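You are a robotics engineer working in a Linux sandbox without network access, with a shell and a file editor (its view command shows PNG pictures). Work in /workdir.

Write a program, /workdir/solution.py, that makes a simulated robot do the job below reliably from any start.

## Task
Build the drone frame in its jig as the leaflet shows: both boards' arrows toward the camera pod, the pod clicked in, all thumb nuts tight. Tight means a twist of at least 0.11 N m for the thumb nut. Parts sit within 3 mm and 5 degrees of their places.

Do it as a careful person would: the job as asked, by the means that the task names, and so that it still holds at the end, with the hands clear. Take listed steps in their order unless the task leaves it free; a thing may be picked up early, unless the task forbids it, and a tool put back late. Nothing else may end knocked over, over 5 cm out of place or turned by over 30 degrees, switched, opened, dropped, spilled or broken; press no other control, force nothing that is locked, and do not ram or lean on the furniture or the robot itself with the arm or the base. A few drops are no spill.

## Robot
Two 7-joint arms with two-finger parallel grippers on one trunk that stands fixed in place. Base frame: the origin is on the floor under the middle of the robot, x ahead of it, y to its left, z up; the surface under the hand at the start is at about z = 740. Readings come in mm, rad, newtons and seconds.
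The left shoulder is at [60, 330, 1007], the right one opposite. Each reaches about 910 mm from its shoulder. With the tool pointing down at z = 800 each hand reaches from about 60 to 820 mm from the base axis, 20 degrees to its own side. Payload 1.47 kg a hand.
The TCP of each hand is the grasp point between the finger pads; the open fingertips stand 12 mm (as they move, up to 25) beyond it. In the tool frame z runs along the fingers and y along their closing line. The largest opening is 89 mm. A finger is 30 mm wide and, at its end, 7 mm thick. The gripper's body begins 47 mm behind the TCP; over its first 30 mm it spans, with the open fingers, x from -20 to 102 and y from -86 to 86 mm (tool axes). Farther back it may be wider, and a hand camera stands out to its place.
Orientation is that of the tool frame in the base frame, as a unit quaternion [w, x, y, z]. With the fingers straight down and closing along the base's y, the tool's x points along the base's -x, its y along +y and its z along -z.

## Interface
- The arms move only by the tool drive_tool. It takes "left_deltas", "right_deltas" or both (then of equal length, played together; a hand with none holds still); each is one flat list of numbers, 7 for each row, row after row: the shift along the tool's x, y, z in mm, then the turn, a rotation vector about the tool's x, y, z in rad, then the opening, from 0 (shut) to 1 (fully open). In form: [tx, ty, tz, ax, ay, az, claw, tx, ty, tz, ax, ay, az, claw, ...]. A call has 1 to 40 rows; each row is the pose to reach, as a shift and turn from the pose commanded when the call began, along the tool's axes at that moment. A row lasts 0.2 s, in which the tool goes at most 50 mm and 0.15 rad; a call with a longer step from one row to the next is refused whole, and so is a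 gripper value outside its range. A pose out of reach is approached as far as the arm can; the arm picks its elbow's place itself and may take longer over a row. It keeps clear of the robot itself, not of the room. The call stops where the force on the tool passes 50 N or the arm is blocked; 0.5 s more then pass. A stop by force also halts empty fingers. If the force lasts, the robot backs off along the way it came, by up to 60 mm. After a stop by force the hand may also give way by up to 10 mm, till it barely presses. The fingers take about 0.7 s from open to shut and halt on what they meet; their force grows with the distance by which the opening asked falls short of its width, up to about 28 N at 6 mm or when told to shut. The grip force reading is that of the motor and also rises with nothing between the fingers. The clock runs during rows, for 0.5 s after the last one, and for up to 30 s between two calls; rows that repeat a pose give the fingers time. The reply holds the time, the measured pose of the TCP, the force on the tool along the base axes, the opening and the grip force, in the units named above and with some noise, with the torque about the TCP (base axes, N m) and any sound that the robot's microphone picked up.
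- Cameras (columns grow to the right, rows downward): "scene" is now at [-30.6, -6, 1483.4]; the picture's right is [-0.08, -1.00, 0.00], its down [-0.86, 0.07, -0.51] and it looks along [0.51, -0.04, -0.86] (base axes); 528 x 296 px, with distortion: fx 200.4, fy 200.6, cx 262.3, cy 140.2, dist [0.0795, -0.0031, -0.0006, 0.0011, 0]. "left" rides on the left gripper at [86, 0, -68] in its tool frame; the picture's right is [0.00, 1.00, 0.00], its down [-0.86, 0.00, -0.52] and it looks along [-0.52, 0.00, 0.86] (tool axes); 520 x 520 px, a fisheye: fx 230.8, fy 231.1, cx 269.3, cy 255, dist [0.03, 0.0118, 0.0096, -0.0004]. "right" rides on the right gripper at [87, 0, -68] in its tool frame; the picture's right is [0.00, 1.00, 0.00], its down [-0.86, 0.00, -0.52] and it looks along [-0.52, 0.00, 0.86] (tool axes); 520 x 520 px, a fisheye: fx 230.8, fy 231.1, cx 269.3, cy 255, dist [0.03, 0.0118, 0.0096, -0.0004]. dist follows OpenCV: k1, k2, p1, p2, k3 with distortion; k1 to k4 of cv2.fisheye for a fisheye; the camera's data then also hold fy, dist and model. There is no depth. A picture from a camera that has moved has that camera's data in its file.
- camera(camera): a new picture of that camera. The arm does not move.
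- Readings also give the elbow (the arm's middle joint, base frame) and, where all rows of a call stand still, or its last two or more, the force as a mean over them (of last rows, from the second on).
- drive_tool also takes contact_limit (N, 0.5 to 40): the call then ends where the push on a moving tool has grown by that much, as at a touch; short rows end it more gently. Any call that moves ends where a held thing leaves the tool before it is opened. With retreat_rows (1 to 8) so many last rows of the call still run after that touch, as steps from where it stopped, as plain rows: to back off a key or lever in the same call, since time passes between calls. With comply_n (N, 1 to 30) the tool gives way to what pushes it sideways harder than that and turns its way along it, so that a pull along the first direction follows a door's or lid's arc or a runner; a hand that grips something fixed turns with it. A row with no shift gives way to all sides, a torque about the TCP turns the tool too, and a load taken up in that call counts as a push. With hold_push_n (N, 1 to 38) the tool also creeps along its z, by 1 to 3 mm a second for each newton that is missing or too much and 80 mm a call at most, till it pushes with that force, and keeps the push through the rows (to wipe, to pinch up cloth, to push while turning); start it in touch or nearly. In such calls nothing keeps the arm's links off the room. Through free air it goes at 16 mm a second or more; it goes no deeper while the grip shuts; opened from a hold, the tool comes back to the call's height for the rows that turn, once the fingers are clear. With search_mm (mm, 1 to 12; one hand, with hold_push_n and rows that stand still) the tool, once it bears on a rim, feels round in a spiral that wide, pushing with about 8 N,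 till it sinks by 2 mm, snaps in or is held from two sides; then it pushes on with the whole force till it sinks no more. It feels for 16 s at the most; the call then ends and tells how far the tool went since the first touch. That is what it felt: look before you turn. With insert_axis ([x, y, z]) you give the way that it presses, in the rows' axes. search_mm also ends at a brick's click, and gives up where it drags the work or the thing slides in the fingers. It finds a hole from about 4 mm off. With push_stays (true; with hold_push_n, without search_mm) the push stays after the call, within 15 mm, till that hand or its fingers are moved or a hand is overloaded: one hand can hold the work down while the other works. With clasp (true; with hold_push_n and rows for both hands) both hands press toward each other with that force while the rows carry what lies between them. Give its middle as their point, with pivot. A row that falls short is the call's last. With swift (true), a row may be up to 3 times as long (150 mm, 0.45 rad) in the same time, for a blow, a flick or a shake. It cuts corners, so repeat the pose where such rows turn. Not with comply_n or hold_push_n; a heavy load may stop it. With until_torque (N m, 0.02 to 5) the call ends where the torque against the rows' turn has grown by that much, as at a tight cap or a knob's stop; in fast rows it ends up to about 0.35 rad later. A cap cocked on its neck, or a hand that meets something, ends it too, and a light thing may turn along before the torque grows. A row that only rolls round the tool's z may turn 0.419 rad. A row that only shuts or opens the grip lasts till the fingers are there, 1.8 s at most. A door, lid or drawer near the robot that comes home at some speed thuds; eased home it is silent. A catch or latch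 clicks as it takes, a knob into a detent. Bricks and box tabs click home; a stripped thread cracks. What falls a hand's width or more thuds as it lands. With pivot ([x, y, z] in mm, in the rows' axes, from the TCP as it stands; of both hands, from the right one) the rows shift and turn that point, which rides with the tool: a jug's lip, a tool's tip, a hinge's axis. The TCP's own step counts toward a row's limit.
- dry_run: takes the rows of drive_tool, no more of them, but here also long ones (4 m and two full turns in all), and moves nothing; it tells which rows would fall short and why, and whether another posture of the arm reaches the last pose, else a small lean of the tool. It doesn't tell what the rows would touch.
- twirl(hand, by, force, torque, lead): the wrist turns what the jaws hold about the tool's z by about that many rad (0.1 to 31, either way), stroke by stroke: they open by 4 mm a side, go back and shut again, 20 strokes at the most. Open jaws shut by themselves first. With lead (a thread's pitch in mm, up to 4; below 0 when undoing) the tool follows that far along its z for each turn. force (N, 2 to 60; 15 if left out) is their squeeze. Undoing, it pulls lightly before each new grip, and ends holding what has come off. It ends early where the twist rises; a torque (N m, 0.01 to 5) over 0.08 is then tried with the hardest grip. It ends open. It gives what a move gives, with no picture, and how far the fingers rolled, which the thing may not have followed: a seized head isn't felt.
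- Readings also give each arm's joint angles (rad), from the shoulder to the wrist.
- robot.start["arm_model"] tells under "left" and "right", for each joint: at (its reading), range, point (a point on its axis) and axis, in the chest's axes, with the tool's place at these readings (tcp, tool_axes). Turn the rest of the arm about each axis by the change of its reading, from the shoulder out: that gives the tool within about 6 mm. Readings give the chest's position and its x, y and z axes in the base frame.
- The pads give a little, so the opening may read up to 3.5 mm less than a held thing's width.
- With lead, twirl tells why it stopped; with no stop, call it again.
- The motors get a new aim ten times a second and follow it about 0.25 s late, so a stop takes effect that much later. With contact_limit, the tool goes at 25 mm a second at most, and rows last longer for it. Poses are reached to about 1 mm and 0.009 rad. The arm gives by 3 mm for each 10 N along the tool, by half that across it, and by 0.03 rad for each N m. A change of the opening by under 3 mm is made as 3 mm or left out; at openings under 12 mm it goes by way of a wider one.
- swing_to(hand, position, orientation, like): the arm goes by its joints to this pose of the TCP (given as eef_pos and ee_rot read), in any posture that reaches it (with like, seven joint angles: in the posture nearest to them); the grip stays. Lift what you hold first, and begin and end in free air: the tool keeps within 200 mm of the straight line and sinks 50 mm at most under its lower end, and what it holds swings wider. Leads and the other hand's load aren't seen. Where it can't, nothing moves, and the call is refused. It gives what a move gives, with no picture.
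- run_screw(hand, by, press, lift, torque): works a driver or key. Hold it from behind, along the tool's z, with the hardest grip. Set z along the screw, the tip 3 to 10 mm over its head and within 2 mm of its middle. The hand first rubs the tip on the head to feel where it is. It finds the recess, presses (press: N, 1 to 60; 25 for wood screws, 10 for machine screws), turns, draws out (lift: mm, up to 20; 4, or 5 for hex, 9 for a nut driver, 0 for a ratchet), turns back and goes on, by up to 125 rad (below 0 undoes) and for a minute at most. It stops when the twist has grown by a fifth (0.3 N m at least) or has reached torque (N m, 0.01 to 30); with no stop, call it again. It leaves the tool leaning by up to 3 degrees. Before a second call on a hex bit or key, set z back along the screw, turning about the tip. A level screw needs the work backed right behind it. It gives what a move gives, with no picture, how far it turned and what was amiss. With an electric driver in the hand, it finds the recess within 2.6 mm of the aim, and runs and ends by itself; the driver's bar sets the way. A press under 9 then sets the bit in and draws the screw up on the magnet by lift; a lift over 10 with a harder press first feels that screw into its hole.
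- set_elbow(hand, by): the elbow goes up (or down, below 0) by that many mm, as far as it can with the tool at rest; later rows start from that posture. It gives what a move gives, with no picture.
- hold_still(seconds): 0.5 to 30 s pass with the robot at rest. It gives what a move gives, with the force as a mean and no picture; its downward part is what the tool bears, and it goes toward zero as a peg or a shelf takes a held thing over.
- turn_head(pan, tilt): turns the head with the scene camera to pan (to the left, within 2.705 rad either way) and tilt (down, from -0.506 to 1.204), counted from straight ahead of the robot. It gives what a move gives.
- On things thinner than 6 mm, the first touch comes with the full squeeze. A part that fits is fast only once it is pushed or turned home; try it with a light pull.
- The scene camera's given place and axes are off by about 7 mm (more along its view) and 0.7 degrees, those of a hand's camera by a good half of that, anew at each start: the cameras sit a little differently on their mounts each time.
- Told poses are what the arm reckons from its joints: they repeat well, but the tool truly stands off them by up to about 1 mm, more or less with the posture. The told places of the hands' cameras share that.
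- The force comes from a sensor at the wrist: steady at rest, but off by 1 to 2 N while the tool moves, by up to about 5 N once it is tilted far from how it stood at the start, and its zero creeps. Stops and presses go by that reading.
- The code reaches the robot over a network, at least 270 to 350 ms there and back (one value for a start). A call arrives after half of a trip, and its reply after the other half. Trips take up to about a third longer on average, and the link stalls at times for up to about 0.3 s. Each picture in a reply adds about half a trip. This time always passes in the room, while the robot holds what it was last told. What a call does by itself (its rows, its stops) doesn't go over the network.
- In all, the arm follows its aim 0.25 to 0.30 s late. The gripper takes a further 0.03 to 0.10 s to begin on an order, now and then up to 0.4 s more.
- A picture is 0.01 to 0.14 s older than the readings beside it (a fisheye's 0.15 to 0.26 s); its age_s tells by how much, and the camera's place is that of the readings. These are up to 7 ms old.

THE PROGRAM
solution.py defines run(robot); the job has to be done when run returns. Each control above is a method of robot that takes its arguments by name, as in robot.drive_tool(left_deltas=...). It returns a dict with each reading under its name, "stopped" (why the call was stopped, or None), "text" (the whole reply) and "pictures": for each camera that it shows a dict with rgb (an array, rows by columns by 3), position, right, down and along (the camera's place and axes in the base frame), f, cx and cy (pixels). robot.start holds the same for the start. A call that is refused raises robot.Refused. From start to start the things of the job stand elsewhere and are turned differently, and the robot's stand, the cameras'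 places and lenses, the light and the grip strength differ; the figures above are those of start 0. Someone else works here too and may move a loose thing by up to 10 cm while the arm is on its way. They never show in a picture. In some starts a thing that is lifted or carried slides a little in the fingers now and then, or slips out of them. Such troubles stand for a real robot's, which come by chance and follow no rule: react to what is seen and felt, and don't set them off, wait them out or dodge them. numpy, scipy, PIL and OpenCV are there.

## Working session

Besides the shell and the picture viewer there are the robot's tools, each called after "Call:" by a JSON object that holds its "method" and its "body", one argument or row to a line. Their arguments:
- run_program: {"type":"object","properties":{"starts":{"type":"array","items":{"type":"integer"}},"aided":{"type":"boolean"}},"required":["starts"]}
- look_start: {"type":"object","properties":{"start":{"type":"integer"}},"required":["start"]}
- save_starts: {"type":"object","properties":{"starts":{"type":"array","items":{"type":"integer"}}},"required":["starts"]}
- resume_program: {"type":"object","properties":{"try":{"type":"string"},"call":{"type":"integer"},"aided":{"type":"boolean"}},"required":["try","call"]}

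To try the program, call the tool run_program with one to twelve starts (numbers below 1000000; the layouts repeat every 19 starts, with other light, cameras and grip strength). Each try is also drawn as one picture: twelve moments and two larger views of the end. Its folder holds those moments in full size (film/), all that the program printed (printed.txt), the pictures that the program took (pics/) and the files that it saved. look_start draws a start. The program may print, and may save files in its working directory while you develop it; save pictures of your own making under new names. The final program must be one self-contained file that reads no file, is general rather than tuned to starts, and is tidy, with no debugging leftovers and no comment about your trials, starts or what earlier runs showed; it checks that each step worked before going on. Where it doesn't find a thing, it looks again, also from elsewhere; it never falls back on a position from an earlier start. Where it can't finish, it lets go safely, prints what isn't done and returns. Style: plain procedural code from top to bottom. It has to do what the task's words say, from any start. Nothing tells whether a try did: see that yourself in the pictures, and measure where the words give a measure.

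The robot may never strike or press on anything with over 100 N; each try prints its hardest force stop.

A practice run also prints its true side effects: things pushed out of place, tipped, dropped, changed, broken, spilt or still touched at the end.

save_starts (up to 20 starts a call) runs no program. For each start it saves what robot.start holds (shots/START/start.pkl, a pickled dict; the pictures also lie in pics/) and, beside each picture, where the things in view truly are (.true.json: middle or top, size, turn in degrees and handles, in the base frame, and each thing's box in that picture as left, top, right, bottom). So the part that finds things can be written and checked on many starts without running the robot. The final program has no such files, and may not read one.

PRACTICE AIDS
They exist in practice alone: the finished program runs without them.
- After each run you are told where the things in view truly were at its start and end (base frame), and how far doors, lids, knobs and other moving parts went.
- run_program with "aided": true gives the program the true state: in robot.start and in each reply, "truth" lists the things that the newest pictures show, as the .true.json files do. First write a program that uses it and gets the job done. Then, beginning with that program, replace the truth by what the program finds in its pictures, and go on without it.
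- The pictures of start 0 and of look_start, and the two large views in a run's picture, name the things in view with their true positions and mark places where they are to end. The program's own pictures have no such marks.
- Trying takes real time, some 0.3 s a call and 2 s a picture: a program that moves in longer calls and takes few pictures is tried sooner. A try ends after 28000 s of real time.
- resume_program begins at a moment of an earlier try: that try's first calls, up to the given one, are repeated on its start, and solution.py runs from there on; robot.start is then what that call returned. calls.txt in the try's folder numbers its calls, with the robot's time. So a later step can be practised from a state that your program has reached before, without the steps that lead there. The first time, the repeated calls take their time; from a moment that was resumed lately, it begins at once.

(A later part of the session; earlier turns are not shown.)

```bash
cd /workdir; cat dev/s6_*.py dev/s7_*.py
```

```text
# ---------------------------------------------------------------- finding the parts

def spots(views, colour, z, least, most):
    """The places of patches of a colour that lie about the height z, each from all the views that show it."""
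    lines = [(number, view["eye"][:3, 3], unit(blob["middle"] - view["eye"][:3, 3]))
             for number, view in enumerate(views) for blob in blobs(view, colour, z, least, most)]
    lines.sort(key=lambda line: line[2][2])

    def meeting(group):
        across = [np.eye(3) - np.outer(way, way) for _, _, way in group]
        normal = sum(across) + np.diag([0, 0, 0.01])
        return np.linalg.solve(normal, sum(a @ line[1] for a, line in zip(across, group)) + [0, 0, 0.01 * z])

    def miss(line, place):
        return np.linalg.norm(np.cross(place - line[1], line[2]))

    places = []
    while lines:
        group, rest = lines[:1], []
        for line in lines[1:]:
            place = meeting(group + [line])
            fits = abs(place[2] - z) < 22 and all(miss(other, place) < 1.5 + 0.07 * np.sqrt(most) for other in group + [line])
            (group if fits and all(line[0] != other[0] for other in group) else rest).append(line)
        places.append(meeting(group))
        lines = rest
    return places


def matches(view, kind, z, turns):
    """The poses at which a flat part on the level z fits the edges of one view best."""
    scale, eye = 1.5, view["eye"][:3, 3]
    point, _, out, tone = shape_edges(SHAPES[kind], np.array([0, 0, 1000.0]))
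    chosen = np.linspace(0, len(point) - 1, 70).astype(int)
    centre = eye + 0.35 * (eye[2] - z) * view["eye"][:3, 2]
    colours, places = top_view(view, (centre[0], centre[1], z + point[:, 2].mean()), 2.2 * (eye[2] - z) + 100, scale)
    seen = cv2.erode(in_sight(view, places).astype(np.float32), np.ones((5, 5)))
    answers = {}
    for name in set(tone):
        down, right = np.gradient(cv2.GaussianBlur(colours @ np.float32(TONES[name][0]), (0, 0), 0.8))
        strength = np.hypot(down, right) + 1e-6
        for k in range(16):
            along = -(right * np.cos(k * np.pi / 8) + down * np.sin(k * np.pi / 8)) / strength
            answer = np.maximum(np.abs(along) if name == "any" else along, 0) ** 6 * strength / (strength + 3) * seen
            answers[name, k] = np.pad(cv2.GaussianBlur(answer.astype(np.float32), (0, 0), 0.8), 60)
    size, yaws, scores = len(seen), np.arange(0, 2 * np.pi / turns - 0.01, 5 * DEG), []
    for yaw in yaws:
        offsets = np.round(turned(point[chosen, :2], yaw) / scale).astype(int) + 60
        ways = np.round((np.arctan2(out[chosen, 1], out[chosen, 0]) + yaw) * 8 / np.pi).astype(int) % 16
        scores.append(sum(answers[name, k][y:y + size, x:x + size] for name, k, (x, y) in zip(tone[chosen], ways, offsets)))
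    best, poses = np.max(scores, 0), []
    for _ in range(3):
        row, column = np.unravel_index(best.argmax(), best.shape)
        poses.append((best[row, column] / 70, frame((*places[row, column, :2], z), yaws[np.argmax([s[row, column] for s in scores])])))
        best[max(0, row - 20):row + 20, max(0, column - 20):column + 20] = 0
    return poses


def best_views(views, place, size, count=4):
    """The views that show the surroundings of a place best."""
    ring = place + at_height(circle(size, count=8), 0)
    costs = [np.linalg.norm(view["eye"][:3, 3] - place) + apart(view["eye"][:3, 3], place) + 500 * np.mean(~in_sight(view, ring))
             for view in views]
    return [views[i] for i in np.argsort(costs)[:count] if costs[i] < min(min(costs) + 220, 640)]


def arm_guesses(views, motor):
    """For an arm with this motor and each of several tilts: the pose that puts its beam on the darkest stripe."""
    stripes = np.array([[x - 113.43, y, -15] for x in np.arange(-2, 92, 8) for y in (-3, 3, -14, 14)])
    greys = [cv2.GaussianBlur(view["rgb"].mean(2), (0, 0), 1) for view in views]
    guesses = []
    for roll, pitch in ((0, 0), (0, -6), (0, 6), (0, -12), (0, -20), (0, 12), (-22, 0), (22, 0)):
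        poses = [frame(motor, yaw) @ twist([0, 0, 0, roll * DEG, pitch * DEG, 0]) for yaw in np.arange(0, 360, 2) * DEG]
        points, scores = np.array([carry(pose, stripes) for pose in poses]), 0
        for view, grey in zip(views, greys):
            values = sample(grey, project(view, points)).reshape(len(poses), -1, 4)
            contrast = np.clip(values[..., 2:].min(2) - values[..., :2].max(2), -10, 40)
            scores = scores + np.sum(contrast * in_sight(view, points).reshape(values.shape).all(2), 1)
        guesses.append(poses[scores.argmax()] @ frame((-113.43, 0, -19)))
    return [guess for guess in guesses if guess[2, 3] > TABLE - 10]


def middle_of(kind, pose):
    return carry(pose, KIT[kind]["middle"])


def alike(kind, pose):
    """The poses in which a part lies just as it does in this one."""
    return [pose @ frame(yaw=2 * np.pi * k / KIT[kind]["turns"]) for k in range(KIT[kind]["turns"])]


def on_table(place):
    x, y, z = place - STATE["jig"][:3, 3]
    return -228 < x < (250 if abs(y) < 260 else 340) and abs(y) < 640 and -25 < z < 45


def on_frame(kind, place):
    """Whether a part of this kind at place would be a piece of the frame that is being built."""
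    x, y, _ = carry(inverse(STATE["jig"]), place)
    if "plate" in kind:
        return np.hypot(x, y) < 60
    return any(apart((x, y), middle_of(kind, seat)) < 15 for other, seat in STATE["mounted"] if other == kind)


def rough_poses(kind, views):
    """For each thing in the views that might be a part of this kind: the poses that are worth a fit."""
    if kind == "motor arm":
        motors = [motor for motor in spots(views, "red", TABLE + 28, 420, 1400) if on_table(motor)]
        return [arm_guesses(best_views(views, motor, 25), motor) for motor in motors if best_views(views, motor, 25)]
    if kind == "camera pod":
        return [[frame(place - [0, 0, 16], yaw) for yaw in np.arange(12) * np.pi / 6]
                for place in spots(views, "orange", TABLE + 20, 700, 4200)]
    if kind == "spacer":
        return [[frame(place - [0, 0, 14])] for place in spots(views, "purple", TABLE + 16, 60, 520)]
    if kind == "thumb nut":
        return [[frame(place - [0, 0, 6])] for place in spots(views, "yellow", TABLE + 8, 70, 450)]
    found = [match for view in views for match in matches(view, kind, TABLE + 11, 4 if kind == "middle plate" else 1)]
    found = [pose for score, pose in sorted(found, key=lambda match: -match[0]) if score > 0.25 and not on_frame(kind, pose[:3, 3])]
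    turns = (0, 1, 2, 3) if "controller" in kind else (0,)
    return [[pose @ frame(yaw=turn * np.pi / 2) for turn in turns] for pose in found[:8]]


def refine(kind, guess, views):
    """The pose near guess that fits the best of the views, and how well it does: from 0 to 1, or -1 out of sight."""
    views = best_views(views, middle_of(kind, guess), KIT[kind]["size"])
    if not views:
        return guess, -1.0
    pose = fit(views, SHAPES[kind], guess, KIT[kind]["doubt"])
    share, count = agreement(views, SHAPES[kind], pose)
    return pose, share * min(1.0, count / (3.0 * KIT[kind]["size"]))


def levelled(kind, pose, views):
    """The pose fitted anew without those tilts that are too slight to be told from level."""
    axes = frame(middle_of(kind, pose), yaw_of(pose))
    lean = untwist(inverse(axes) @ pose)[3:5]
    tilted = np.abs(lean) > np.array(KIT[kind]["slight"]) * DEG
    guess = axes @ twist(np.r_[0, 0, 0, lean * tilted, 0]) @ frame(np.negative(KIT[kind]["middle"]))
    doubt = KIT[kind]["doubt"] * np.r_[1, 1, 1, tilted, 1]
    return fit(best_views(views, axes[:3, 3], KIT[kind]["size"]) or views, SHAPES[kind], guess, doubt, (2.5, 1.5))


def sightings(kind, views):
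    """The poses of the loose parts of a kind that the views show, the surest first."""
    found, parts = [], []
    for guesses in rough_poses(kind, views):
        guesses = [pose for pose in guesses if on_table(middle_of(kind, pose)) and not on_frame(kind, middle_of(kind, pose))]
        if guesses and all(apart(middle_of(kind, guesses[0]), middle_of(kind, pose)) > 6 or share < 0.7 for pose, share in found):
            found.append(max((refine(kind, guess, views) for guess in guesses), key=lambda result: result[1]))
    for pose, share in sorted(found, key=lambda result: -result[1]):
        if share < KIT[kind]["sure"] or any(apart(middle_of(kind, pose), middle_of(kind, other)) < 9 for other in parts):
            continue
        if kind != "middle plate" or all(refine("top plate", pose @ frame(yaw=a - np.pi / 4), views)[1] < 0.8 for a in DIAGONALS):
            parts.append(levelled(kind, pose, views))
    return parts


def missing(kind):
    """How many parts of a kind are not on the frame yet."""
    return len(KIT[kind]["seats"]) - sum(other == kind for other, _ in STATE["mounted"])


def pixels_apart(view, first, second):
    return np.linalg.norm(project(view, first) - project(view, second), axis=-1).max()


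def update(kind, views):
    """Brings the list of the loose parts of a kind up to date with new views; a single one only tells of changes."""
    fresh, confirmed, unseen = sightings(kind, views) if missing(kind) else [], [], []
    for pose in STATE["loose"][kind]:
        middle, single = middle_of(kind, pose), len(views) == 1
        others = [other for other in fresh if apart(middle, middle_of(kind, other)) > 9
                  and not (single and pixels_apart(views[0], middle, middle_of(kind, other)) < 9)]
        now, share = refine(kind, pose, views)
        if single and share > KIT[kind]["sure"] and pixels_apart(views[0], carry(pose, CLOUDS[kind]), carry(now, CLOUDS[kind])) < 5:
            confirmed.append(pose)
            fresh = others
        elif len(others) == len(fresh) and not 0 <= share < 0.45:
            unseen.append(pose)
    STATE["loose"][kind] = (confirmed + fresh + unseen)[:missing(kind) + (len(KIT[kind]["seats"]) > 1)]


def survey(hand, attempt):
    """Looks over the hand's own side of the table, from other places at each attempt."""
    use(hand)
    turn, views = np.clip(turn_now(hand), 0.6, 2 * np.pi - 0.6), []
    for x, y in ((200, 200), (150, 360), (0, 330), (-110, 250))[::-1 if attempt % 2 else 1] + ((0, 40),) * (attempt > 0):
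        place = STATE["jig"][:3, 3] + [x - 35 * attempt, SIDE[hand] * (y + (0, -70, 110)[attempt % 3]), 165]
        if fly(hand, wound(hand, nearest_place(hand, place, 670), turn), OPEN):
            views.append(look(hand))
    for kind in KIT:
        if attempt == 0 or KIT[kind]["tall"] or len(STATE["loose"][kind]) < missing(kind):
            update(kind, views)
    note('survey', hand, {k[:8]: [pp(p) for p in v] for k, v in STATE['loose'].items() if v})  # dev


# ---------------------------------------------------------------- planning a grasp

NEVER = 1000.0                  # the cost of what cannot be done
RIM = TABLE + 15                # no tray, rack or peg stands higher


def cloud_of(kind):
    """Points over a part's surface, in its own frame."""
    points = [line["point"][::3] for line in SHAPES[kind]["rims"]]
    for corners, _ in SHAPES[kind]["solids"]:
        points += [corners[::2]] if len(corners) > 40 else [corners, (corners[:, None] + corners[::5]).reshape(-1, 3) / 2]
    return np.vstack(points + [[[113.43, 0, 38]]] * (kind == "motor arm"))


CLOUDS = {kind: cloud_of(kind) for kind in KIT}
BOLTS = np.array([(*polar(radius, a), z) for a in DIAGONALS for radius, top in ((OUTER, 51), (INNER, 31)) for z in range(top, 0, -10)])


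def loose_points(but):
    """Points on all the loose parts but the one at the pose given."""
    return np.vstack([np.zeros((1, 3))] + [carry(pose, CLOUDS[kind]) for kind in KIT for pose in STATE["loose"][kind] if pose is not but])


def obstacles(but=None):
    built = np.vstack([BOLTS] + [carry(seat, CLOUDS[kind]) for kind, seat in STATE["mounted"]])
    return np.vstack([loose_points(but), carry(STATE["frame"], built)])


def pose_cost(hand, tool, widths, points):
    """What speaks against a pose of the tool with its jaws round a part: reach, the wrist's stops, things in the way."""
    if not within_reach(hand, raised(tool)):
        return NEVER
    boxes = np.vstack([gripper_boxes(widths[1]), gripper_boxes(widths[0])[[1, 4]], [((46, -30, -200), (106, 30, -52))]])
    near = carry(inverse(tool), points[np.abs(points - tool[:3, 3]).max(1) < 125])[:, None]
    beyond = np.maximum(boxes[:, 0] - near, near - boxes[:, 1]) + 2
    gap = np.linalg.norm(np.maximum(0, beyond), axis=2).min(initial=99.0) - 2
    body = np.array([(-20, 86, -47), (46, 86, -47), (106, 25, -55), (16, widths[1] / 2 + 42, -15)])
    body = carry(tool, np.vstack([body, body * [1, -1, 1]])) - STATE["jig"][:3, 3]
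    leaflet = np.max((body[:, 0] - 230 - 0.45 * body[:, 2]) * (np.abs(body[:, 1]) < 270))
    crossing_over = max(0.0, -SIDE[hand] * tool[1, 3] - 70) / 40
    return (NEVER * (gap < -1.9) + 10 * max(0.0, -gap) + 0.6 * max(0.0, 6 - gap) + 0.5 * max(0.0, leaflet) + (tilt_of(tool) / 0.3) ** 2
            + max(0.0, stretch(hand, tool) - 680) / 20 + 4 * max(0.0, abs(turn_of(hand, tool) - np.pi) - 2.7) + crossing_over ** 2)


def lowest_tip(tool, width):
    return carry(tool, [(x, y, tip_depth(width)) for x in (-15, 15) for y in (-width / 2 - 7, width / 2 + 7)])[:, 2].min()


def floor_under(part, place):
    """The height of the table, a tray or the jig's plate under a part at place, whichever it may lie on."""
    jig = STATE["jig"]
    if np.abs(carry(inverse(jig), place)[:2]).max() < 120:
        return jig[2, 3] - 2.5
    underside = carry(part, carry(inverse(part), place) * [1, 1, 0])[2]
    return jig[2, 3] - (12.5 if underside < jig[2, 3] - 9.5 else 7.0)


def grasp_pose(part, grip):
    """The tool's pose for a grip, raised as far as the fingertips need to clear the floor, or the rims if they can."""
    tips, width = grip["tips"], grip["widths"][0]
    tool = part @ tool_at((grip["x"], 0, tips[0] + 10 * abs(grip["lean"])), grip["yaw"], grip["lean"]) @ frame((0, 0, -tip_depth(width)))
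    floor = RIM if tips[1] > 16 else floor_under(part, carry(tool, (0, 0, 24)))
    return shifted(tool, (0, 0, max(0.0, floor + 0.7 - lowest_tip(tool, width))))


def tip_height(tool, part, grip):
    """How far above a part's underside the fingertips end where they hold it."""
    reach = 13 if grip["tips"][1] < 4 else 0
    return carry(inverse(part) @ tool, [(x, 0, tip_depth(grip["widths"][0])) for x in (-reach, reach)])[:, 2].min()


def clutter_map(view, kind, part):
    """How sharply the picture changes at each pixel, without the part's own edges."""
    slopes = np.gradient(cv2.GaussianBlur(view["rgb"], (0, 0), 1.0), axis=(0, 1))
    clutter = np.clip(1.5 * (np.hypot(*slopes).max(2) - 3.5), 0, 6).astype(np.float32)
    for pixel in project(view, carry(part, shape_edges(SHAPES[kind], carry(inverse(part), view["eye"][:3, 3]))[0])):
        cv2.circle(clutter, tuple(np.round(pixel).astype(int).tolist()), 4, 0, -1)
    return clutter


def clutter_cost(tool, widths, maps):
    """How many edges, of rims and the like, the pictures show where the fingertips come down and shut."""
    if not maps or lowest_tip(tool, widths[0]) > RIM:
        return 0.0
    inner = 0.75 if widths[0] < 16 else widths[0] / 2 + 1
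    xs, ys = np.meshgrid(np.arange(-15, 16, 2.0), np.arange(inner, widths[1] / 2 + 10, 1.5))
    points = carry(tool, np.stack([np.r_[xs, xs], np.r_[ys, -ys], np.full_like(np.r_[xs, xs], tip_depth(widths[0]))], -1))
    points[..., 2] = RIM - 3
    return np.mean([sample(clutter, project(view, points), cv2.INTER_LINEAR).sum() for view, clutter in maps]) / 65


def grasps(kind, part, points, views=()):
    """All ways to take a loose part that lies among these points, the cheapest first."""
    maps, found = [(view, clutter_map(view, kind, part)) for view in views], []
    for hand in HANDS:
        for grip in GRIPS[kind]:
            ways = []
            for pose in alike(kind, part):
                tool = grasp_pose(pose, grip)
                cost = grip["cost"] + pose_cost(hand, tool, grip["widths"], points) + 0.7 * STATE[hand]["parked"]
                if cost < NEVER:
                    cost += clutter_cost(tool, grip["widths"], maps) + 0.1 * abs(turn_of(hand, tool) - turn_now(hand))
                    cost += 3 * max(0.0, tip_height(tool, pose, grip) - grip["tips"][1] + 1) + (tool[2, 1] / 0.08) ** 2
                    cost += sum(np.interp(apart(tool[:3, 3], other[:3, 3]), (5, 8, 50, 60), (5, 2.5, 2.5, 0))
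                                for other in STATE["failed"] if abs(tool[:3, 1] @ other[:3, 1]) > 0.9)
                    ways.append({"kind": kind, "hand": hand, "grip": grip, "part": pose, "tool": tool, "cost": cost,
                                 "held": inverse(tool) @ pose})
            found += sorted(ways, key=lambda way: way["cost"])[:1]
    return sorted(found, key=lambda way: way["cost"])


def release_pose(plan, target):
    """The tool's pose with the held part at target, or as much above it as the fingertips need."""
    tool = target @ inverse(plan["held"])
    floor = target[2, 3] if plan["seat"] is None else STATE["frame"][2, 3] + KIT[plan["kind"]]["floor"]
    return shifted(tool, (0, 0, max(0.0, floor + 0.7 - lowest_tip(tool, plan["grip"]["widths"][0]))))


def cheapest(ways, target, seat, points):
    """The plan made of the way to take a part that brings it to target most easily, or None."""
    best = None
    for way in ways:
        if (best is None or way["cost"] < best["cost"]) and (seat is None or way["grip"]["firm"]):
            for pose in alike(way["kind"], target):
                plan = dict(way, seat=seat, target=inverse(STATE["frame"]) @ pose)
                plan["cost"] += pose_cost(way["hand"], release_pose(plan, pose), way["grip"]["widths"], points)
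                if plan["cost"] < (best["cost"] if best else NEVER):
                    best = plan
    return best


def blocked(kind, target, part):
    """Whether another loose part lies where this one would come down."""
    points = loose_points(part)
    points = points[np.abs(points - middle_of(kind, target)).max(1) < 100]
    return bool(len(points)) and np.linalg.norm(carry(target, CLOUDS[kind])[:, None, :2] - points[:, :2], axis=2).min() < 5


def resting_places(kind, part):
    """Free poses that both hands reach, to put a part down at: on the jig's plate or on the table before it."""
    small = KIT[kind]["size"] < 30
    places = [(-86, 0, -2.5)] * small + [(-172, 0, -12.5), (-172, 45, -12.5), (-172, -45, -12.5)] + [(86, 0, -2.5)] * small
    yaws = (0,) if KIT[kind]["turns"] > 1 else (0, 45, 90, 135, 180, 225, 270, 315) if small else (75, 90, 105, 255, 270, 285)
    poses = [frame(STATE["jig"][:3, 3] + place, yaw * DEG) @ frame(np.multiply(KIT[kind]["middle"], (-1, -1, 0)))
             for place in places for yaw in yaws]
    return [pose for pose in poses if not blocked(kind, pose, part)][:len(yaws) + 1]


def plan_for(kind, part, seat, views=()):
    """How to bring a loose part to a seat: at once, or by way of a resting place if that is much easier. Or None."""
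    points, target = obstacles(part), STATE["frame"] @ seat
    ways = grasps(kind, part, points, views)
    if not ways or blocked(kind, target, part):
        return None
    best = cheapest(ways, target, seat, points)
    for place in resting_places(kind, part):
        if best is None or best["cost"] > ways[0]["cost"] + 8:
            first, second = cheapest(ways, place, None, points), cheapest(grasps(kind, place, points), target, seat, points)
            if first and second and (best is None or first["cost"] + second["cost"] + 8 < best["cost"]):
                best = dict(first, cost=first["cost"] + second["cost"] + 8)
    return best


def next_task(kind):
    """The plan, loose part and free seat to do next: the hardest seat, with the part that suits it best. Or None."""
    tasks = []
    for seat in KIT[kind]["seats"]:
        if not any(seat is taken for _, taken in STATE["mounted"]):
            options = [(plan_for(kind, part, seat), part, seat) for part in STATE["loose"][kind]]
            tasks += sorted([task for task in options if task[0]], key=lambda task: task[0]["cost"])[:1]
    return max(tasks, key=lambda task: task[0]["cost"], default=None)
```

```bash
cd /workdir; cat dev/s8_*.py dev/s9_*.py
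```

```text
# ---------------------------------------------------------------- taking a part and putting it on

HOVER = 36.0                    # how far over a grasp the hand looks at the part once more


def viewpoint(hand, tool, attempt):
    """A pose at the travelling height that shows what lies under the tool's pose, another for each attempt."""
    shifts = [(-60, 0, 0), (-30, 50, 0), (-30, -50, 0), (0, 45, 0), (0, -45, 0), (50, 0, 0), (0, 0, 0)]
    poses = [raised(tool @ frame(shift)) for shift in shifts[attempt % 3:] + shifts]
    return next((pose for pose in poses if within_reach(hand, pose)), raised(tool))


def rise(hand, opening=None):
    """Lifts the hand to the travelling height, slowly at first. True if nothing stopped it."""
    start = STATE[hand]["aim"]
    clear = shifted(start, (0, 0, 16))
    return drive(hand, line(start, clear, 8) + line(clear, raised(clear), 25), opening)


def touch_down(hand, goal, force, step=5.0):
    """Lowers the hand to goal or onto what is in the way. Returns how far short it ends."""
    go(hand, goal, step=step, rest=1, contact_limit=force)
    return tool_pose(hand)[2, 3] - goal[2, 3]


def holds(plan):
    return abs(width_of(plan["hand"]) - plan["grip"]["widths"][0]) < 3.0


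def forget(kind, part):
    STATE["loose"][kind] = [pose for pose in STATE["loose"][kind] if pose is not part]


def approach(plan, part, seat, attempt):
    """Looks at a part from above. Returns a new plan by what is there now, with the view and the part, or None."""
    kind = plan["kind"]
    for _ in range(2):
        hand, middle = plan["hand"], middle_of(kind, part)
        use(hand)
        fly(hand, viewpoint(hand, plan["tool"], attempt), OPEN)
        view = look(hand)
        for other in KIT:
            if other == kind or KIT[other]["tall"]:
                update(other, [view])
        near = [pose for pose in STATE["loose"][kind] if apart(middle_of(kind, pose), middle) < 15]
        if not any(pose is part for pose in near): note('changed', kind, pp(part), '->', [pp(p) for p in near or STATE["loose"][kind]])  # dev
        if not near:
            return None
        part = min(near, key=lambda pose: apart(middle_of(kind, pose), middle))
        plan = plan_for(kind, part, seat, [view])
        if plan is None or plan["hand"] == hand:
            break
    return plan and dict(plan, view=view, loose=part)


def take(plan):
    """Grasps the part as planned and lifts it. True if the hand holds it."""
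    kind, hand, grip, part = plan["kind"], plan["hand"], plan["grip"], plan["loose"]
    width, opening, _ = grip["widths"]
    use(hand)
    note('take', kind, hand, pp(plan['part']), 'x', grip['x'], 'yaw', round(grip['yaw'] / DEG), 'lean', round(grip['lean'] / DEG), 'cost', plan['cost'], 'rest' * (plan['seat'] is None))  # dev
    if not fly(hand, shifted(plan["tool"], (0, 0, HOVER)), opening):
        STATE["failed"].append(plan["tool"])
        note('  no hover')  # dev
        return False
    views = [plan["view"], look(hand)]
    pose = levelled(kind, refine(kind, plan["part"], views)[0], views)
    share, count = agreement(views[1:], SHAPES[kind], pose)
    note('  seen', pp(pose), share, count, agreement(views[:1], SHAPES[kind], pose)[0])  # dev
    keep(what='seen', kind=kind, pose=pose, plan={k: v for k, v in plan.items() if k != 'view'})  # dev
    if share < KIT[kind]["sure"] - 0.1 or apart(middle_of(kind, pose), middle_of(kind, part)) > 10:
        return False
    tool = grasp_pose(pose, grip)
    go(hand, shifted(tool, (0, 0, HOVER - 6)), step=10)
    feel = 2.5 * (tip_height(tool, pose, grip) > grip["tips"][0] + 0.2 and grip["tips"][1] < 4)
    growth = max(0.0, tip_depth(width) - tip_depth(opening))
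    touch_down(hand, shifted(tool, (0, 0, -feel - growth * (feel > 0))), 5)
    if feel or STATE["reading"]["stopped"] or force_on(hand)[2] > 2.5:
        tool = shifted(tool, (0, 0, tool_pose(hand)[2, 3] - tool[2, 3] + growth + 0.2))
        note('  touched, tips', tip_height(tool, pose, grip), force_on(hand), 'feel', feel)  # dev
        if tip_height(tool, pose, grip) > grip["tips"][1] + feel / 2:
            STATE["failed"].append(tool)
            return False
        go(hand, tool)
    go(hand, tool, width - 8 if width > 22 else 0.0)
    note('  shut', width_of(hand), force_on(hand), 'tips', tip_height(tool_pose(hand), pose, grip))  # dev
    if not holds(plan) or width_of(hand) > width + 1.2 + 0.3 * len(STATE["failed"]):
        STATE["failed"].append(tool)
        go(hand, tool, opening)
        return False
    centred = tool @ frame((inverse(tool) @ tool_pose(hand))[:3, 3] * [1, 0, 1])
    plan["held"] = plan["taken"] = inverse(centred) @ pose
    forget(kind, part)
    STATE.update(held=plan, failed=[])
    return rise(hand, 0.0) and holds(plan)


def find_held(plan, view):
    """Finds how the part lies in the fingers, where it may have slid or swung. True if the picture shows it."""
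    kind, tips = plan["kind"], view["tool"] @ frame((0, 0, 20))
    spread = np.array([0.7, 0.4, 2.5, 0.04 if kind == "motor arm" else 0.005, 0.015, 0.01 * (KIT[kind]["turns"] < 24)])

    def tried(x, z, swing, doubt, reaches):
        guess = tips @ twist([x, 0, z, 0, swing * DEG, 0]) @ inverse(tips) @ view["tool"] @ plan["taken"]
        pose = fit([view], SHAPES[kind], guess, doubt, reaches, tips)
        share, count = agreement([view], SHAPES[kind], pose)
        moved = np.abs(untwist(inverse(tips) @ pose @ inverse(plan["taken"]) @ frame((0, 0, 20))))
        return pose, share * min(1.0, count / 20) - moved @ [0.008, 0, 0.003, 0, 0.12, 0]

    pose, share = tried(0, 0, 0, spread, (4, 2.5, 1.5))
    if share < 0.72:
        slips = [tried(x, z, swing, spread * [5, 1, 1.5, 1, 6, 1], (6, 4, 2.5, 1.5))
                 for x in (0, -7, 7) for z in (0, 5, 10) for swing in (0, -6, 6, -13, 13, -22, 22, -33, 33)]
        slips = [slip for slip in slips if pixels_apart(view, carry(pose, CLOUDS[kind]), carry(slip[0], CLOUDS[kind])) > 3]
        pose, share = max([(pose, share + 0.08)] + slips, key=lambda result: result[1])
    note('  in hand', untwist(inverse(tips) @ pose @ inverse(plan['taken']) @ frame((0, 0, 20))) * [1, 1, 1, 57.3, 57.3, 57.3], share, 'g', STATE['reading'][plan['hand'] + '_grip_force'])  # dev
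    if share > 0.5:
        plan["held"] = inverse(view["tool"]) @ pose
    return share > 0.5


def find_frame(views):
    """Finds the frame, which has some play in the jig, by its bottom plate and bolts or else by its top plate."""
    plate, seat, reaches = "bottom plate", frame(), (3, 2, 1.5)
    if not missing("top plate"):
        plate, seat, reaches = "top plate", KIT["top plate"]["seats"][0], (6, 4, 2.5, 1.5)
    STATE["finder"], plan = views[0]["hand"], STATE["held"]
    STATE["frame"] = shifted(STATE["frame"], (0, 0, STATE[STATE["finder"]]["level"] - STATE["frame"][2, 3]))
    parts = [(kind, STATE["frame"] @ pose) for kind, pose in STATE["mounted"] if kind != plate]
    views = [covered(view, parts + ([(plan["kind"], view["tool"] @ plan["held"])] if plan else [])) for view in views]
    STATE["frame"] = fit(views, SHAPES[plate], STATE["frame"] @ seat, (1.2, 1.2, 0, 0, 0, 0.012), reaches) @ inverse(seat)
    note('  frame', untwist(inverse(STATE['jig']) @ STATE['frame'])[[0, 1, 5]] * [1, 1, 57.3], agreement(views, SHAPES[plate], STATE['frame'] @ seat))  # dev


def goal_of(plan):
    return release_pose(plan, STATE["frame"] @ plan["target"])


def above_entry(plan):
    """The tool's pose with the held part just clear of what it is to be lowered onto."""
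    gap = 14.0 if plan["seat"] is None else KIT[plan["kind"]]["entry"] - plan["seat"][2, 3]
    return shifted(STATE["frame"] @ plan["target"] @ inverse(plan["held"]), (0, 0, gap + 6))


def feasible(plan):
    return pose_cost(plan["hand"], goal_of(plan), plan["grip"]["widths"], obstacles()) < 40


def redirect(plan, seat):
    """Plans anew for the part as it lies in the fingers: to the seat if one is given and it can be done, else to rest."""
    points, kind = obstacles(), plan["kind"]
    best = None if seat is None else cheapest([dict(plan, cost=0.0)], STATE["frame"] @ seat, seat, points)
    for held in (plan["held"], plan["taken"]):
        if best is None or best["cost"] > 40:
            rests = [cheapest([dict(plan, cost=0.0, held=held)], place, None, points) for place in resting_places(kind, None)]
            best = min(filter(None, rests), key=lambda rest: rest["cost"], default=None)
    plan.update(best or dict(seat=None, held=plan["taken"], target=inverse(STATE["frame"]) @ plan["part"]))
    note('  redirected', 'rest' * (plan['seat'] is None), pp(goal_of(plan)))  # dev


def press_down(hand, force, rows=4, **options):
    drive(hand, [STATE[hand]["aim"]] * rows, hold_push_n=force, insert_axis=(-STATE[hand]["aim"][2, :3]).tolist(), **options)


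def line_up(plan):
    """Carries the held part to just above its target, checking how it lies in the fingers. True if it is there."""
    hand = plan["hand"]
    for over in (raised(goal_of(plan)), None, None):
        if not fly(hand, above_entry(plan) if over is None else over) or not holds(plan):
            return False
        view = look(hand)
        seen = holds(plan) and find_held(plan, view)
        if over is not None:
            find_frame([view])
        if plan["seat"] is None:
            return holds(plan) and (feasible(plan) or not seen) and fly(hand, above_entry(plan))
        if not seen or not feasible(plan):
            return False
        if np.linalg.norm(untwist(inverse(STATE[hand]["aim"]) @ above_entry(plan)) * [1, 1, 1, 50, 50, 50]) < 3:
            break
    keep(what='put', plan={k: v for k, v in plan.items() if k != 'view'}, frame=STATE['frame'], jig=STATE['jig'])  # dev
    return go(hand, above_entry(plan), step=3)


def click_in(plan):
    """Pushes the pod into its clips. True once it has clicked."""
    hand, goal, STATE["heard"] = plan["hand"], goal_of(plan), ""
    if touch_down(hand, shifted(goal, (0, 0, -3)), 12, 3) > 5.5 and "snap" not in STATE["heard"]:
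        press_down(hand, 12, search_mm=3)
        note('  pod search', tool_pose(hand)[:3, 3] - goal[:3, 3], force_on(hand), STATE['heard'], STATE['reading']['stopped'])  # dev
    for force in (18, 26, 34):
        if "snap" not in STATE["heard"]:
            press_down(hand, force, 10)
        note('  pod', force, tool_pose(hand)[:3, 3] - goal[:3, 3], force_on(hand), STATE['heard'])  # dev
    return "snap" in STATE["heard"]


def lower(plan):
    """Lowers the held part onto its target, feeling for the holes if it lands on the bolts' tips. True if it is down."""
    kind, hand, goal = plan["kind"], plan["hand"], goal_of(plan)
    if plan["seat"] is None:
        touch_down(hand, goal, 6, 4)
        return holds(plan)
    if kind == "camera pod":
        return click_in(plan)
    allowed = min(14.0, (above_entry(plan)[2, 3] - 8.5 - goal[2, 3]) / 2)
    short = touch_down(hand, goal, 10, 4)
    note('  down', tool_pose(hand)[:3, 3] - goal[:3, 3], force_on(hand), 'T' * bool(STATE['reading']['stopped']))  # dev
    if short > allowed and holds(plan):
        press_down(hand, 8, search_mm=3)
        short = tool_pose(hand)[2, 3] - goal[2, 3]
        note('  search', tool_pose(hand)[:3, 3] - goal[:3, 3], force_on(hand), STATE['reading']['stopped'])  # dev
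    return holds(plan) and short < allowed


def deliver(plan):
    """Puts the held part on its seat, or else down at rest, and lets it go. False if it is lost on the way."""
    hand = plan["hand"]
    for attempt in range(5):
        if line_up(plan) and lower(plan):
            go(hand, STATE[hand]["aim"], plan["grip"]["widths"][2])
            STATE["held"] = None
            rise(hand)
            return True
        if not holds(plan) or not rise(hand) and not holds(plan):
            return False
        redirect(plan, plan["seat"] if attempt < 2 else None)
    raise GiveUp("the %s could not be put down" % plan["kind"])


def press_home(plan):
    """Presses a board that hangs on its bolts down with the shut fingertips."""
    hand, seat = plan["hand"], STATE["frame"] @ plan["target"]
    tool = tool_at(seat[:3, 3] + [0, 0, 6 + tip_depth(0)], heading_of(goal_of(plan)))
    if fly(hand, raised(tool), 0.0) and fly(hand, shifted(tool, (0, 0, 30))):
        touch_down(hand, tool, 8, 4)
    rise(hand)


def seated(plan):
    """Checks that the part that was let go lies on its seat, with more looks if the first leaves a doubt."""
    kind, hand, views = plan["kind"], plan["hand"], []
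    for attempt in range(3):
        if attempt:
            fly(hand, viewpoint(hand, goal_of(plan), attempt), OPEN)
        views.append(look(hand))
        find_frame(views[-1:])
        target = STATE["frame"] @ plan["target"]
        fits = [fit(views, SHAPES[kind], shifted(target, (0, 0, z)), (0.7, 0.7, 3, 0.01, 0.01, 0.04 * (KIT[kind]["turns"] < 24)))
                for z in (0, 6, 12)]
        shares = [agreement(views, SHAPES[kind], pose)[0] - 0.01 * abs(pose[2, 3] - target[2, 3]) for pose in fits]
        height = fits[np.argmax(shares)][2, 3] - target[2, 3]
        note('  seated', untwist(inverse(target) @ fits[np.argmax(shares)]) * [1, 1, 1, 57.3, 57.3, 57.3], max(shares))  # dev
        if max(shares) > 0.45 and height < 3.5:
            return True
        if attempt == 1 and "controller" in kind and max(shares) > 0.45:
            press_home(plan)
            views = []
    return max(shares) > 0.25


def mount_one(kind, attempt):
    """One try to bring one part of a kind onto the frame, or at least to a place from where that can be done."""
    task = next_task(kind)
    if task is None:
        for hand in HANDS:
            survey(hand, 1 + attempt)
        return
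    hand = task[0]["hand"]
    if hand != STATE["finder"] and task[0]["seat"] is not None:
        use(hand)
        fly(hand, raised(goal_of(task[0])), OPEN)
        find_frame([look(hand)])
    plan = approach(*task, attempt)
    if plan is None:
        return
    hand, taken = plan["hand"], take(plan)
    delivered = taken and deliver(plan)
    if delivered and plan["seat"] is None:
        STATE["loose"][kind].append(STATE["frame"] @ plan["target"])
        return
    if delivered:
        STATE["mounted"].append((kind, plan["seat"]))
        if seated(plan):
            return
        STATE["mounted"].pop()
    note('  UNSEATED' if delivered else '  LOST' if STATE['held'] else '  NOT TAKEN', pp(tool_pose(hand)), STATE['reading']['stopped'])  # dev
    lost, STATE["held"] = delivered or STATE["held"], None
    rise(hand)
    if lost:
        fly(hand, viewpoint(hand, STATE[hand]["aim"], 0), OPEN)
        update(kind, [look(hand)])


# ---------------------------------------------------------------- the thumb nuts

STROKE = 5.6                    # the turn of the wrist from near one stop to near the other
LEAD = 0.7 / (2 * np.pi)        # how far a nut sinks for each rad
THREAD = 35.0                   # the turn that takes a nut down to a hair above the top plate
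NUT_GAP = 24.0                  # the opening at which the jaws turn freely round a nut
CROSSWISE = (0, 2, 1, 3)


def torque_on(hand):
    return STATE["reading"][hand + "_ft_torque"][2]


def turning_pose(hand, nut, way):
    """The tool's pose round a nut, its fingertips clear of the top plate's pad, with the wrist wound back for a stroke that way."""
    return wound(hand, nut[:3, 3] + [0, 0, 6.5 + tip_depth(16)], np.pi + SIDE[hand] * way * STROKE / 2)


def reach_nut(number, way=1):
    """Puts the open jaws round a nut on its bolt. Returns the hand."""
    seat = shifted(KIT["thumb nut"]["seats"][number], (0, 0, -min(STATE["turned"][number], THREAD) * LEAD))
    hand = min(HANDS, key=lambda hand: apart(STATE[hand]["shoulder"], (STATE["frame"] @ seat)[:3, 3]) + 60 * STATE[hand]["parked"])
    use(hand)
    for attempt in range(4):
        tool = turning_pose(hand, STATE["frame"] @ seat, way)
        fly(hand, viewpoint(hand, tool, attempt) if attempt else raised(tool), NUT_GAP)
        view = look(hand)
        find_frame([view])
        nut = fit([view], SHAPES["thumb nut"], STATE["frame"] @ seat, (1.5, 1.5, 0, 0, 0, 0))
        note('nut', number, hand, nut[:3, 3] - (STATE['frame'] @ seat)[:3, 3], agreement([view], SHAPES['thumb nut'], nut))  # dev
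        if agreement([view], SHAPES["thumb nut"], nut)[0] > 0.5:
            tool = turning_pose(hand, nut, way)
            if fly(hand, shifted(tool, (0, 0, 14))) and touch_down(hand, tool, 6) < 2:
                return hand
            rise(hand)
    raise GiveUp("a thumb nut could not be reached on its bolt")


def grip_nut(hand, back):
    """Opens the jaws, winds the wrist back by so much and shuts them on the nut."""
    path = [STATE[hand]["aim"]] + (roll(STATE[hand]["aim"], -back) if back else [])
    drive(hand, path + path[-1:], [NUT_GAP] * len(path) + [0.0])
    if abs(width_of(hand) - 15) > 3:
        raise GiveUp("a thumb nut was lost from its bolt")


def leave_nut(hand):
    go(hand, STATE[hand]["aim"], NUT_GAP)
    rise(hand)


def turn_nut(number, angle, torque):
    """Turns a nut by angle, stroke by stroke, or until it bears on the plate with that torque. True if it does."""
    way, goal = np.sign(angle), STATE["turned"][number] + angle
    hand, done, resisted = reach_nut(number, way), 0.0, 0
    while way * (goal - STATE["turned"][number]) > 0.1 and resisted < 3:
        grip_nut(hand, way * done)
        stroke, start = way * min(STROKE, abs(goal - STATE["turned"][number])), turn_now(hand)
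        free = drive(hand, roll(STATE[hand]["aim"], stroke, sink=stroke * LEAD + (STATE["turned"][number] == 0)), until_torque=torque)
        done = abs(turn_now(hand) - start)
        STATE["turned"][number] += way * done
        resisted = 0 if free else 3 if way > 0 and STATE["turned"][number] > THREAD + 1 else resisted + 1
        if not free: note('  resisted', STATE['turned'][number], torque_on(hand), force_on(hand), STATE['reading']['stopped'])  # dev
    leave_nut(hand)
    return resisted > 0


def tighten_nut(number):
    """Turns a nut on in small steps until the wrist bears the twist of a tight one, with some to spare. True if it does."""
    hand, twists, done = reach_nut(number), [], 0.0
    zero = np.mean([call("hold_still", seconds=0.5)[hand + "_ft_torque"][2] for _ in range(5)])
    for _ in range(3):
        grip_nut(hand, done)
        for done in np.arange(0.12, STROKE, 0.12):
            drive(hand, roll(STATE[hand]["aim"], 0.12))
            twists.append(torque_on(hand) - zero)
            if 'nut_truth' in globals(): note('   ', twists[-1], width_of(hand), tool_pose(hand)[2, 3] - 24.9, force_on(hand), nut_truth(hand)[0])  # dev
            if len(twists) > 2 and np.mean(twists[-3:]) > max(0.135, 0.17 - 0.001 * len(twists)):
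                note('  tight', np.round(np.array(twists) * 100).astype(int), 'zero', zero, STATE['heard'])  # dev
                leave_nut(hand)
                return True
    note('  not tight', np.round(np.array(twists) * 100).astype(int), 'zero', zero)  # dev
    leave_nut(hand)
    return False


def inspect_arm(seat):
    """Looks at the arm on a seat from over its motor. Returns the hand, its grip on the motor, and how far that stands aside."""
    points = obstacles()
    ways = [(grip["cost"] + pose_cost(hand, grasp_pose(STATE["frame"] @ seat, grip), grip["widths"], points) + STATE[hand]["parked"], hand, grip)
            for hand in HANDS for grip in GRIPS["motor arm"] if grip["x"] > 100 and abs(np.sin(grip["yaw"])) < 0.01]
    cost, hand, grip = min(ways, key=lambda way: way[0])
    use(hand)
    if cost >= NEVER or not fly(hand, raised(grasp_pose(STATE["frame"] @ seat, grip)), OPEN):
        return hand, grip, 0.0
    view = look(hand)
    find_frame([view])
    pivot = STATE["frame"] @ seat @ frame(((OUTER - INNER) / 2, 0, 0))
    pose = fit([view], SHAPES["motor arm"], STATE["frame"] @ seat, (0.6, 0.5, 0, 0, 0, 0.05), (8, 6, 4, 2.5, 1.5), pivot)
    note('arm', round(yaw_of(seat) / DEG), hand, round(grip['yaw'] / DEG), round(grip['lean'] / DEG), cost, carry(inverse(pivot) @ pose, (113.43, 0, 0))[1], agreement([view], SHAPES['motor arm'], pose))  # dev
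    return hand, grip, abs(carry(inverse(pivot) @ pose, (113.43, 0, 0))[1]) if agreement([view], SHAPES["motor arm"], pose)[0] > 0.4 else 0.0


def straighten_arm(seat):
    """An arm has play on its bolts: if it stands askew, the jaws shut round its motor where that should be."""
    for _ in range(2):
        hand, grip, offset = inspect_arm(seat)
        if offset < 1.5:
            return
        tool, (width, opening, _) = grasp_pose(STATE["frame"] @ seat, grip), grip["widths"]
        if fly(hand, shifted(tool, (0, 0, 32)), opening) and touch_down(hand, tool, 5) < 3:
            go(hand, tool, width - 4, rest=1)
            note('  shut', width_of(hand), force_on(hand))  # dev
            go(hand, tool, opening)
        rise(hand)


def tighten_nuts():
    """Runs the nuts down, sets the arms straight while they are free, clamps them lightly, and tightens crosswise."""
    arms, STATE["turned"] = KIT["motor arm"]["seats"], [0.0] * 4
    for number in CROSSWISE:
        if turn_nut(number, THREAD, 0.1) and STATE["turned"][number] < THREAD / 2:
            raise GiveUp("a thumb nut binds before it is down on the plate")
    for attempt in range(3):
        for seat in arms:
            straighten_arm(seat)
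        for number in CROSSWISE:
            if not turn_nut(number, 2 * THREAD, 0.06):
                raise GiveUp("a thumb nut does not take hold on its bolt")
        if attempt == 2 or all(inspect_arm(seat)[2] < 3.5 + 0.5 * attempt for seat in arms):
            break
        for number in CROSSWISE:
            turn_nut(number, -3.0, 0.4)
    if not all([tighten_nut(number) for number in CROSSWISE]):
        raise GiveUp("not all thumb nuts could be made tight")


# ---------------------------------------------------------------- the job

def build():
    STATE["jig"] = find_jig()
    for hand in HANDS[::-1]:
        use(hand)
        views = study_jig(hand)
        STATE["frame"] = STATE["jig"]
        find_frame(views)
        survey(hand, 0)
    for kind in KIT:
        attempt = 0
        while missing(kind):
            before = missing(kind)
            mount_one(kind, attempt)
            attempt = attempt + 1 if missing(kind) == before else 0
            if attempt > 8:
                raise GiveUp("a %s could not be put on" % kind)
    keep(what='built', state={k: v for k, v in STATE.items() if k not in ('robot', 'reading', 'held')})  # dev
    tighten_nuts()


def withdraw():
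    """Sets down what a hand still holds where it was taken, and takes both hands clear."""
    plan, STATE["held"] = STATE["held"], None
    if plan and fly(plan["hand"], shifted(plan["tool"], (0, 0, HOVER))):
        touch_down(plan["hand"], plan["tool"], 6)
    for hand in HANDS:
        if not STATE[hand]["parked"]:
            go(hand, STATE[hand]["aim"], max(STATE[hand]["opening"], width_of(hand) + 8))
            rise(hand)
            park(hand)


def run(robot):
    begin(robot)
    try:
        build()
        print("Done: the frame is built and its nuts are tight.")
    except (GiveUp, robot.Refused) as reason:
        print("Not done:", reason)
        print("Not on the frame:", ", ".join("%d %s" % (missing(kind), kind) for kind in KIT if missing(kind)) or "nothing")
    keep(what='end', state={k: v for k, v in STATE.items() if k not in ('robot', 'reading', 'held')})  # dev
    withdraw()
```

```bash
cd /workdir; cat dev/exp_drop.py; cat dev/log.py; cat dev/offline.py; cat dev/lg.py; cat dev/viz.py; cat dev/t36.py; cat dev/nt.sh; ls runs | tail -20
```

```text
def setup(robot):
    begin(robot)
    STATE["jig"] = find_jig()
    for hand in HANDS[::-1]:
        use(hand)
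        views = study_jig(hand)
        STATE["frame"] = STATE["jig"]
        find_frame(views)
        survey(hand, 0)
    return np.random.default_rng(int(abs(robot.start['left_eef_pos'][0] * 10 + robot.start['right_eef_pos'][1] * 7)))


def truths(kind, hand):
    r = STATE['robot'].camera(camera=hand)
    return [(x['centre'], x['yaw'], x['tilt']) for x in r.get('truth', []) if x.get('name') == kind]


def nearest_truth(kind, hand):
    return min(truths(kind, hand), key=lambda t: apart(t[0], STATE['dropped']), default=None)


def drop(kind, part, rng, tilt):
    saved = GRIPS[kind]
    if kind == 'motor arm' and tilt:
        GRIPS[kind] = [g for g in saved if g['x'] > 100 and abs(np.cos(g['yaw'])) < 0.1 and not g.get('lying')]
    ways = grasps(kind, part, obstacles(part))
    if not ways:
        GRIPS[kind] = saved
        return None
    plan = dict(ways[0], seat=None, loose=part); hand = plan['hand']
    GRIPS[kind] = saved
    use(hand); fly(hand, viewpoint(hand, plan['tool'], 0), OPEN); plan['view'] = look(hand)
    if not take(plan):
        STATE['held'] = None; rise(hand)
        return None
    start = STATE[hand]['aim']
    way = STATE['jig'][:3, 3] - start[:3, 3]; way[2] = 0
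    place = start[:3, 3] + way * rng.uniform(0.1, 0.75)
    end = tool_at(place, heading_of(start), tilt * DEG) if tilt else shifted(start, place - start[:3, 3])
    if tilt:
        drive(hand, line(start, end, 45) + [end] * 2)
        go(hand, end, 60, rest=2)
    else:
        path = line(start, end, 45)
        path += line(end, shifted(end, unit(way) * 90), 45)
        drive(hand, path, [0.0] * (len(path) - 3) + [60.0] * 3)
    STATE['held'] = None; STATE['dropped'] = place; STATE['heard'] = ''
    top = tool_at(place, heading_of(start)); ns = []
    for attempt in (0, 1):
        fly(hand, viewpoint(hand, top, attempt), OPEN); view = look(hand); ns.append(STATE['robot'].n)
    note('DROP', kind, tilt, place, nearest_truth(kind, hand), ns)
    return hand, view


import pickle as _pickle, time as _time
np.set_printoptions(precision=2, suppress=True, linewidth=200)
_LOG = []
_NOTES = open('notes.txt', 'w')
class _Logged:
    def __init__(self, robot):
        self._r = robot; self.start = robot.start; self.Refused = robot.Refused; self.n = 0
    def __getattr__(self, name):
        def f(**kw):
            import sys
            fr = sys._getframe(1); stack = []
            while fr is not None and len(stack) < 9:
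                stack.append(fr.f_code.co_name); fr = fr.f_back
            t0 = _time.time()
            try:
                r = getattr(self._r, name)(**kw)
            except self._r.Refused as e:
                _LOG.append(dict(name=name, kw=kw, refused=str(e), stack=stack)); raise
            self.n += 1
            e = dict(name=name, kw=kw, stack=stack, n=self.n, real=_time.time() - t0, wall=_time.time(), reply={k: v for k, v in r.items() if k != 'pictures'})
            if name == 'camera':
                h = kw['camera']; p = dict(r['pictures'][h])
                p['png'] = cv2.imencode('.png', np.ascontiguousarray(p.pop('rgb')), [cv2.IMWRITE_PNG_COMPRESSION, 1])[1]
                e['picture'] = p
                if h in STATE:
                    e['place'] = tool_pose(h)[:3, 3]; e['width'] = width_of(h); e['mount'] = STATE[h]['mount'].copy()
                    e['jig'] = STATE.get('jig')
            _LOG.append(e)
            return r
        return f
def note(*a):
    r = STATE.get('robot')
    def f(x):
        if isinstance(x, tuple): return '(' + ' '.join(str(f(y)) for y in x) + ')'
        return np.round(x, 2) if isinstance(x, (float, np.floating, np.ndarray)) else x
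    print('[%s %.0fs]' % (getattr(r, 'n', '?'), STATE['reading'].get('t', 0)), *[f(x) for x in a], file=_NOTES, flush=True)
def keep(**kw):
    _LOG.append(dict(name='keep', n=STATE['robot'].n, **kw))
def pp(T):
    return '(%.1f %.1f %.1f | %.1f t%.1f)' % (*T[:3, 3], np.degrees(yaw_of(T)), np.degrees(tilt_of(T)))
_run = run
def run(robot):
    t = _time.time()
    try:
        _run(_Logged(robot))
    finally:
        _pickle.dump(_LOG, open('log.pkl', 'wb'))
        print('real %.0f s, began %s' % (_time.time() - t, _time.strftime('%H:%M:%S', _time.gmtime(t))))

np.set_printoptions(precision=2, suppress=True, linewidth=200)
def note(*a):
    print(*[np.round(x, 2) if isinstance(x, (float, np.floating, np.ndarray)) else x for x in a])
def keep(**kw):
    pass
def pp(T):
    return '(%.1f %.1f %.1f | %.1f t%.1f)' % (*T[:3, 3], np.degrees(yaw_of(T)), np.degrees(tilt_of(T)))
import pickle, cv2, numpy as np
np.set_printoptions(precision=2, suppress=True, linewidth=200)
def load(L, run):
    log = pickle.load(open(run + '/log.pkl', 'rb')); views = {}
    for e in log:
        if e['name'] == 'camera' and 'place' in e:
            h = e['kw']['camera']; p = dict(e['picture']); p['rgb'] = cv2.imdecode(p['png'], 1)
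            L.STATE.setdefault(h, {})['mount'] = e['mount']
            views[e['n']] = L.make_view(p, h, e['place'], e['width'])
    return log, views
def pp(T):
    import lib as L
    return '(%.1f %.1f %.1f | %.1f t%.1f)' % (*T[:3, 3], np.degrees(L.yaw_of(T)), np.degrees(L.tilt_of(T)))
import cv2, numpy as np
def draw(L, view, items, crop=None, sc=3, reach=2.0):
    im=np.clip(view['rgb'],0,255).astype(np.uint8)[:,:,::-1]
    allp=[]
    im=cv2.resize(im,None,fx=sc,fy=sc,interpolation=cv2.INTER_CUBIC)
    for kind,pose in items:
        sh=L.SHAPES[kind] if isinstance(kind,str) else kind
        e=L.find_edges(view,sh,pose,reach)
        if not len(e['point']): continue
        p=L.project(view,L.carry(pose,e['point'])); m=np.abs(L.misfit(view,e,pose)); allp.append(p)
        for q,f,mm in zip(p,e['found'],m):
            cv2.circle(im,tuple(np.round((q+0.5)*sc-0.5).astype(int)),1,(0,255,0) if f and mm<0.9 else (0,0,255),-1)
    if crop and allp:
        p=np.vstack(allp); c=(p.min(0)+p.max(0))/2; c=np.clip(c,crop/2,520-crop/2)
        x,y=((c-crop/2)*sc).astype(int); im=im[y:y+int(crop*sc),x:x+int(crop*sc)]
    return im
def sheet(ims,cols,out,size=None):
    if size: ims=[cv2.resize(i,(size,size),interpolation=cv2.INTER_AREA) for i in ims]
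    H=max(i.shape[0] for i in ims); W=max(i.shape[1] for i in ims)
    ims=[np.pad(i,((0,H-i.shape[0]),(0,W-i.shape[1]),(0,0))) for i in ims]
    while len(ims)%cols: ims.append(ims[0]*0)
    cv2.imwrite(out,np.vstack([np.hstack(ims[i:i+cols]) for i in range(0,len(ims),cols)]))
import lib as L, lg, numpy as np, sys, viz, cv2
log,views=lg.load(L,'/workdir/runs/'+sys.argv[1])
ims=[np.clip(views[int(n)]['rgb'],0,255).astype(np.uint8)[:,:,::-1] for n in sys.argv[2:]]
viz.sheet([cv2.resize(i[60:440,70:450],None,fx=1.6,fy=1.6,interpolation=cv2.INTER_CUBIC) for i in ims],3,'/workdir/tmp/a.png')
#!/bin/sh
# usage: nt.sh run from_call to_call
awk -v a=${2:-0} -v b=${3:-99999} '{n=substr($1,2)+0} n>=a && n<=b' /workdir/runs/$1/notes.txt | sed -E 's/^\[([0-9]+) [0-9]+s\]/\1/; s/ +/ /g; s/\[ /[/g; s/ \]/]/g; s/-0\.([ ]|\])/0\1/g; s/([0-9]\.[0-9])[0-9]([ ]|\])/\1\2/g' | grep -v "survey\|calibrate" | cut -c1-${4:-170}
019_start48
020_start41
020_start42
020_start44
020_start49
021_start45
021_start46
021_start47
021_start50
022_start51
022_start52
022_start53
022_start54
023_start52
024_start52
025_start52
026_start0
026_start1
026_start3
026_start5
```

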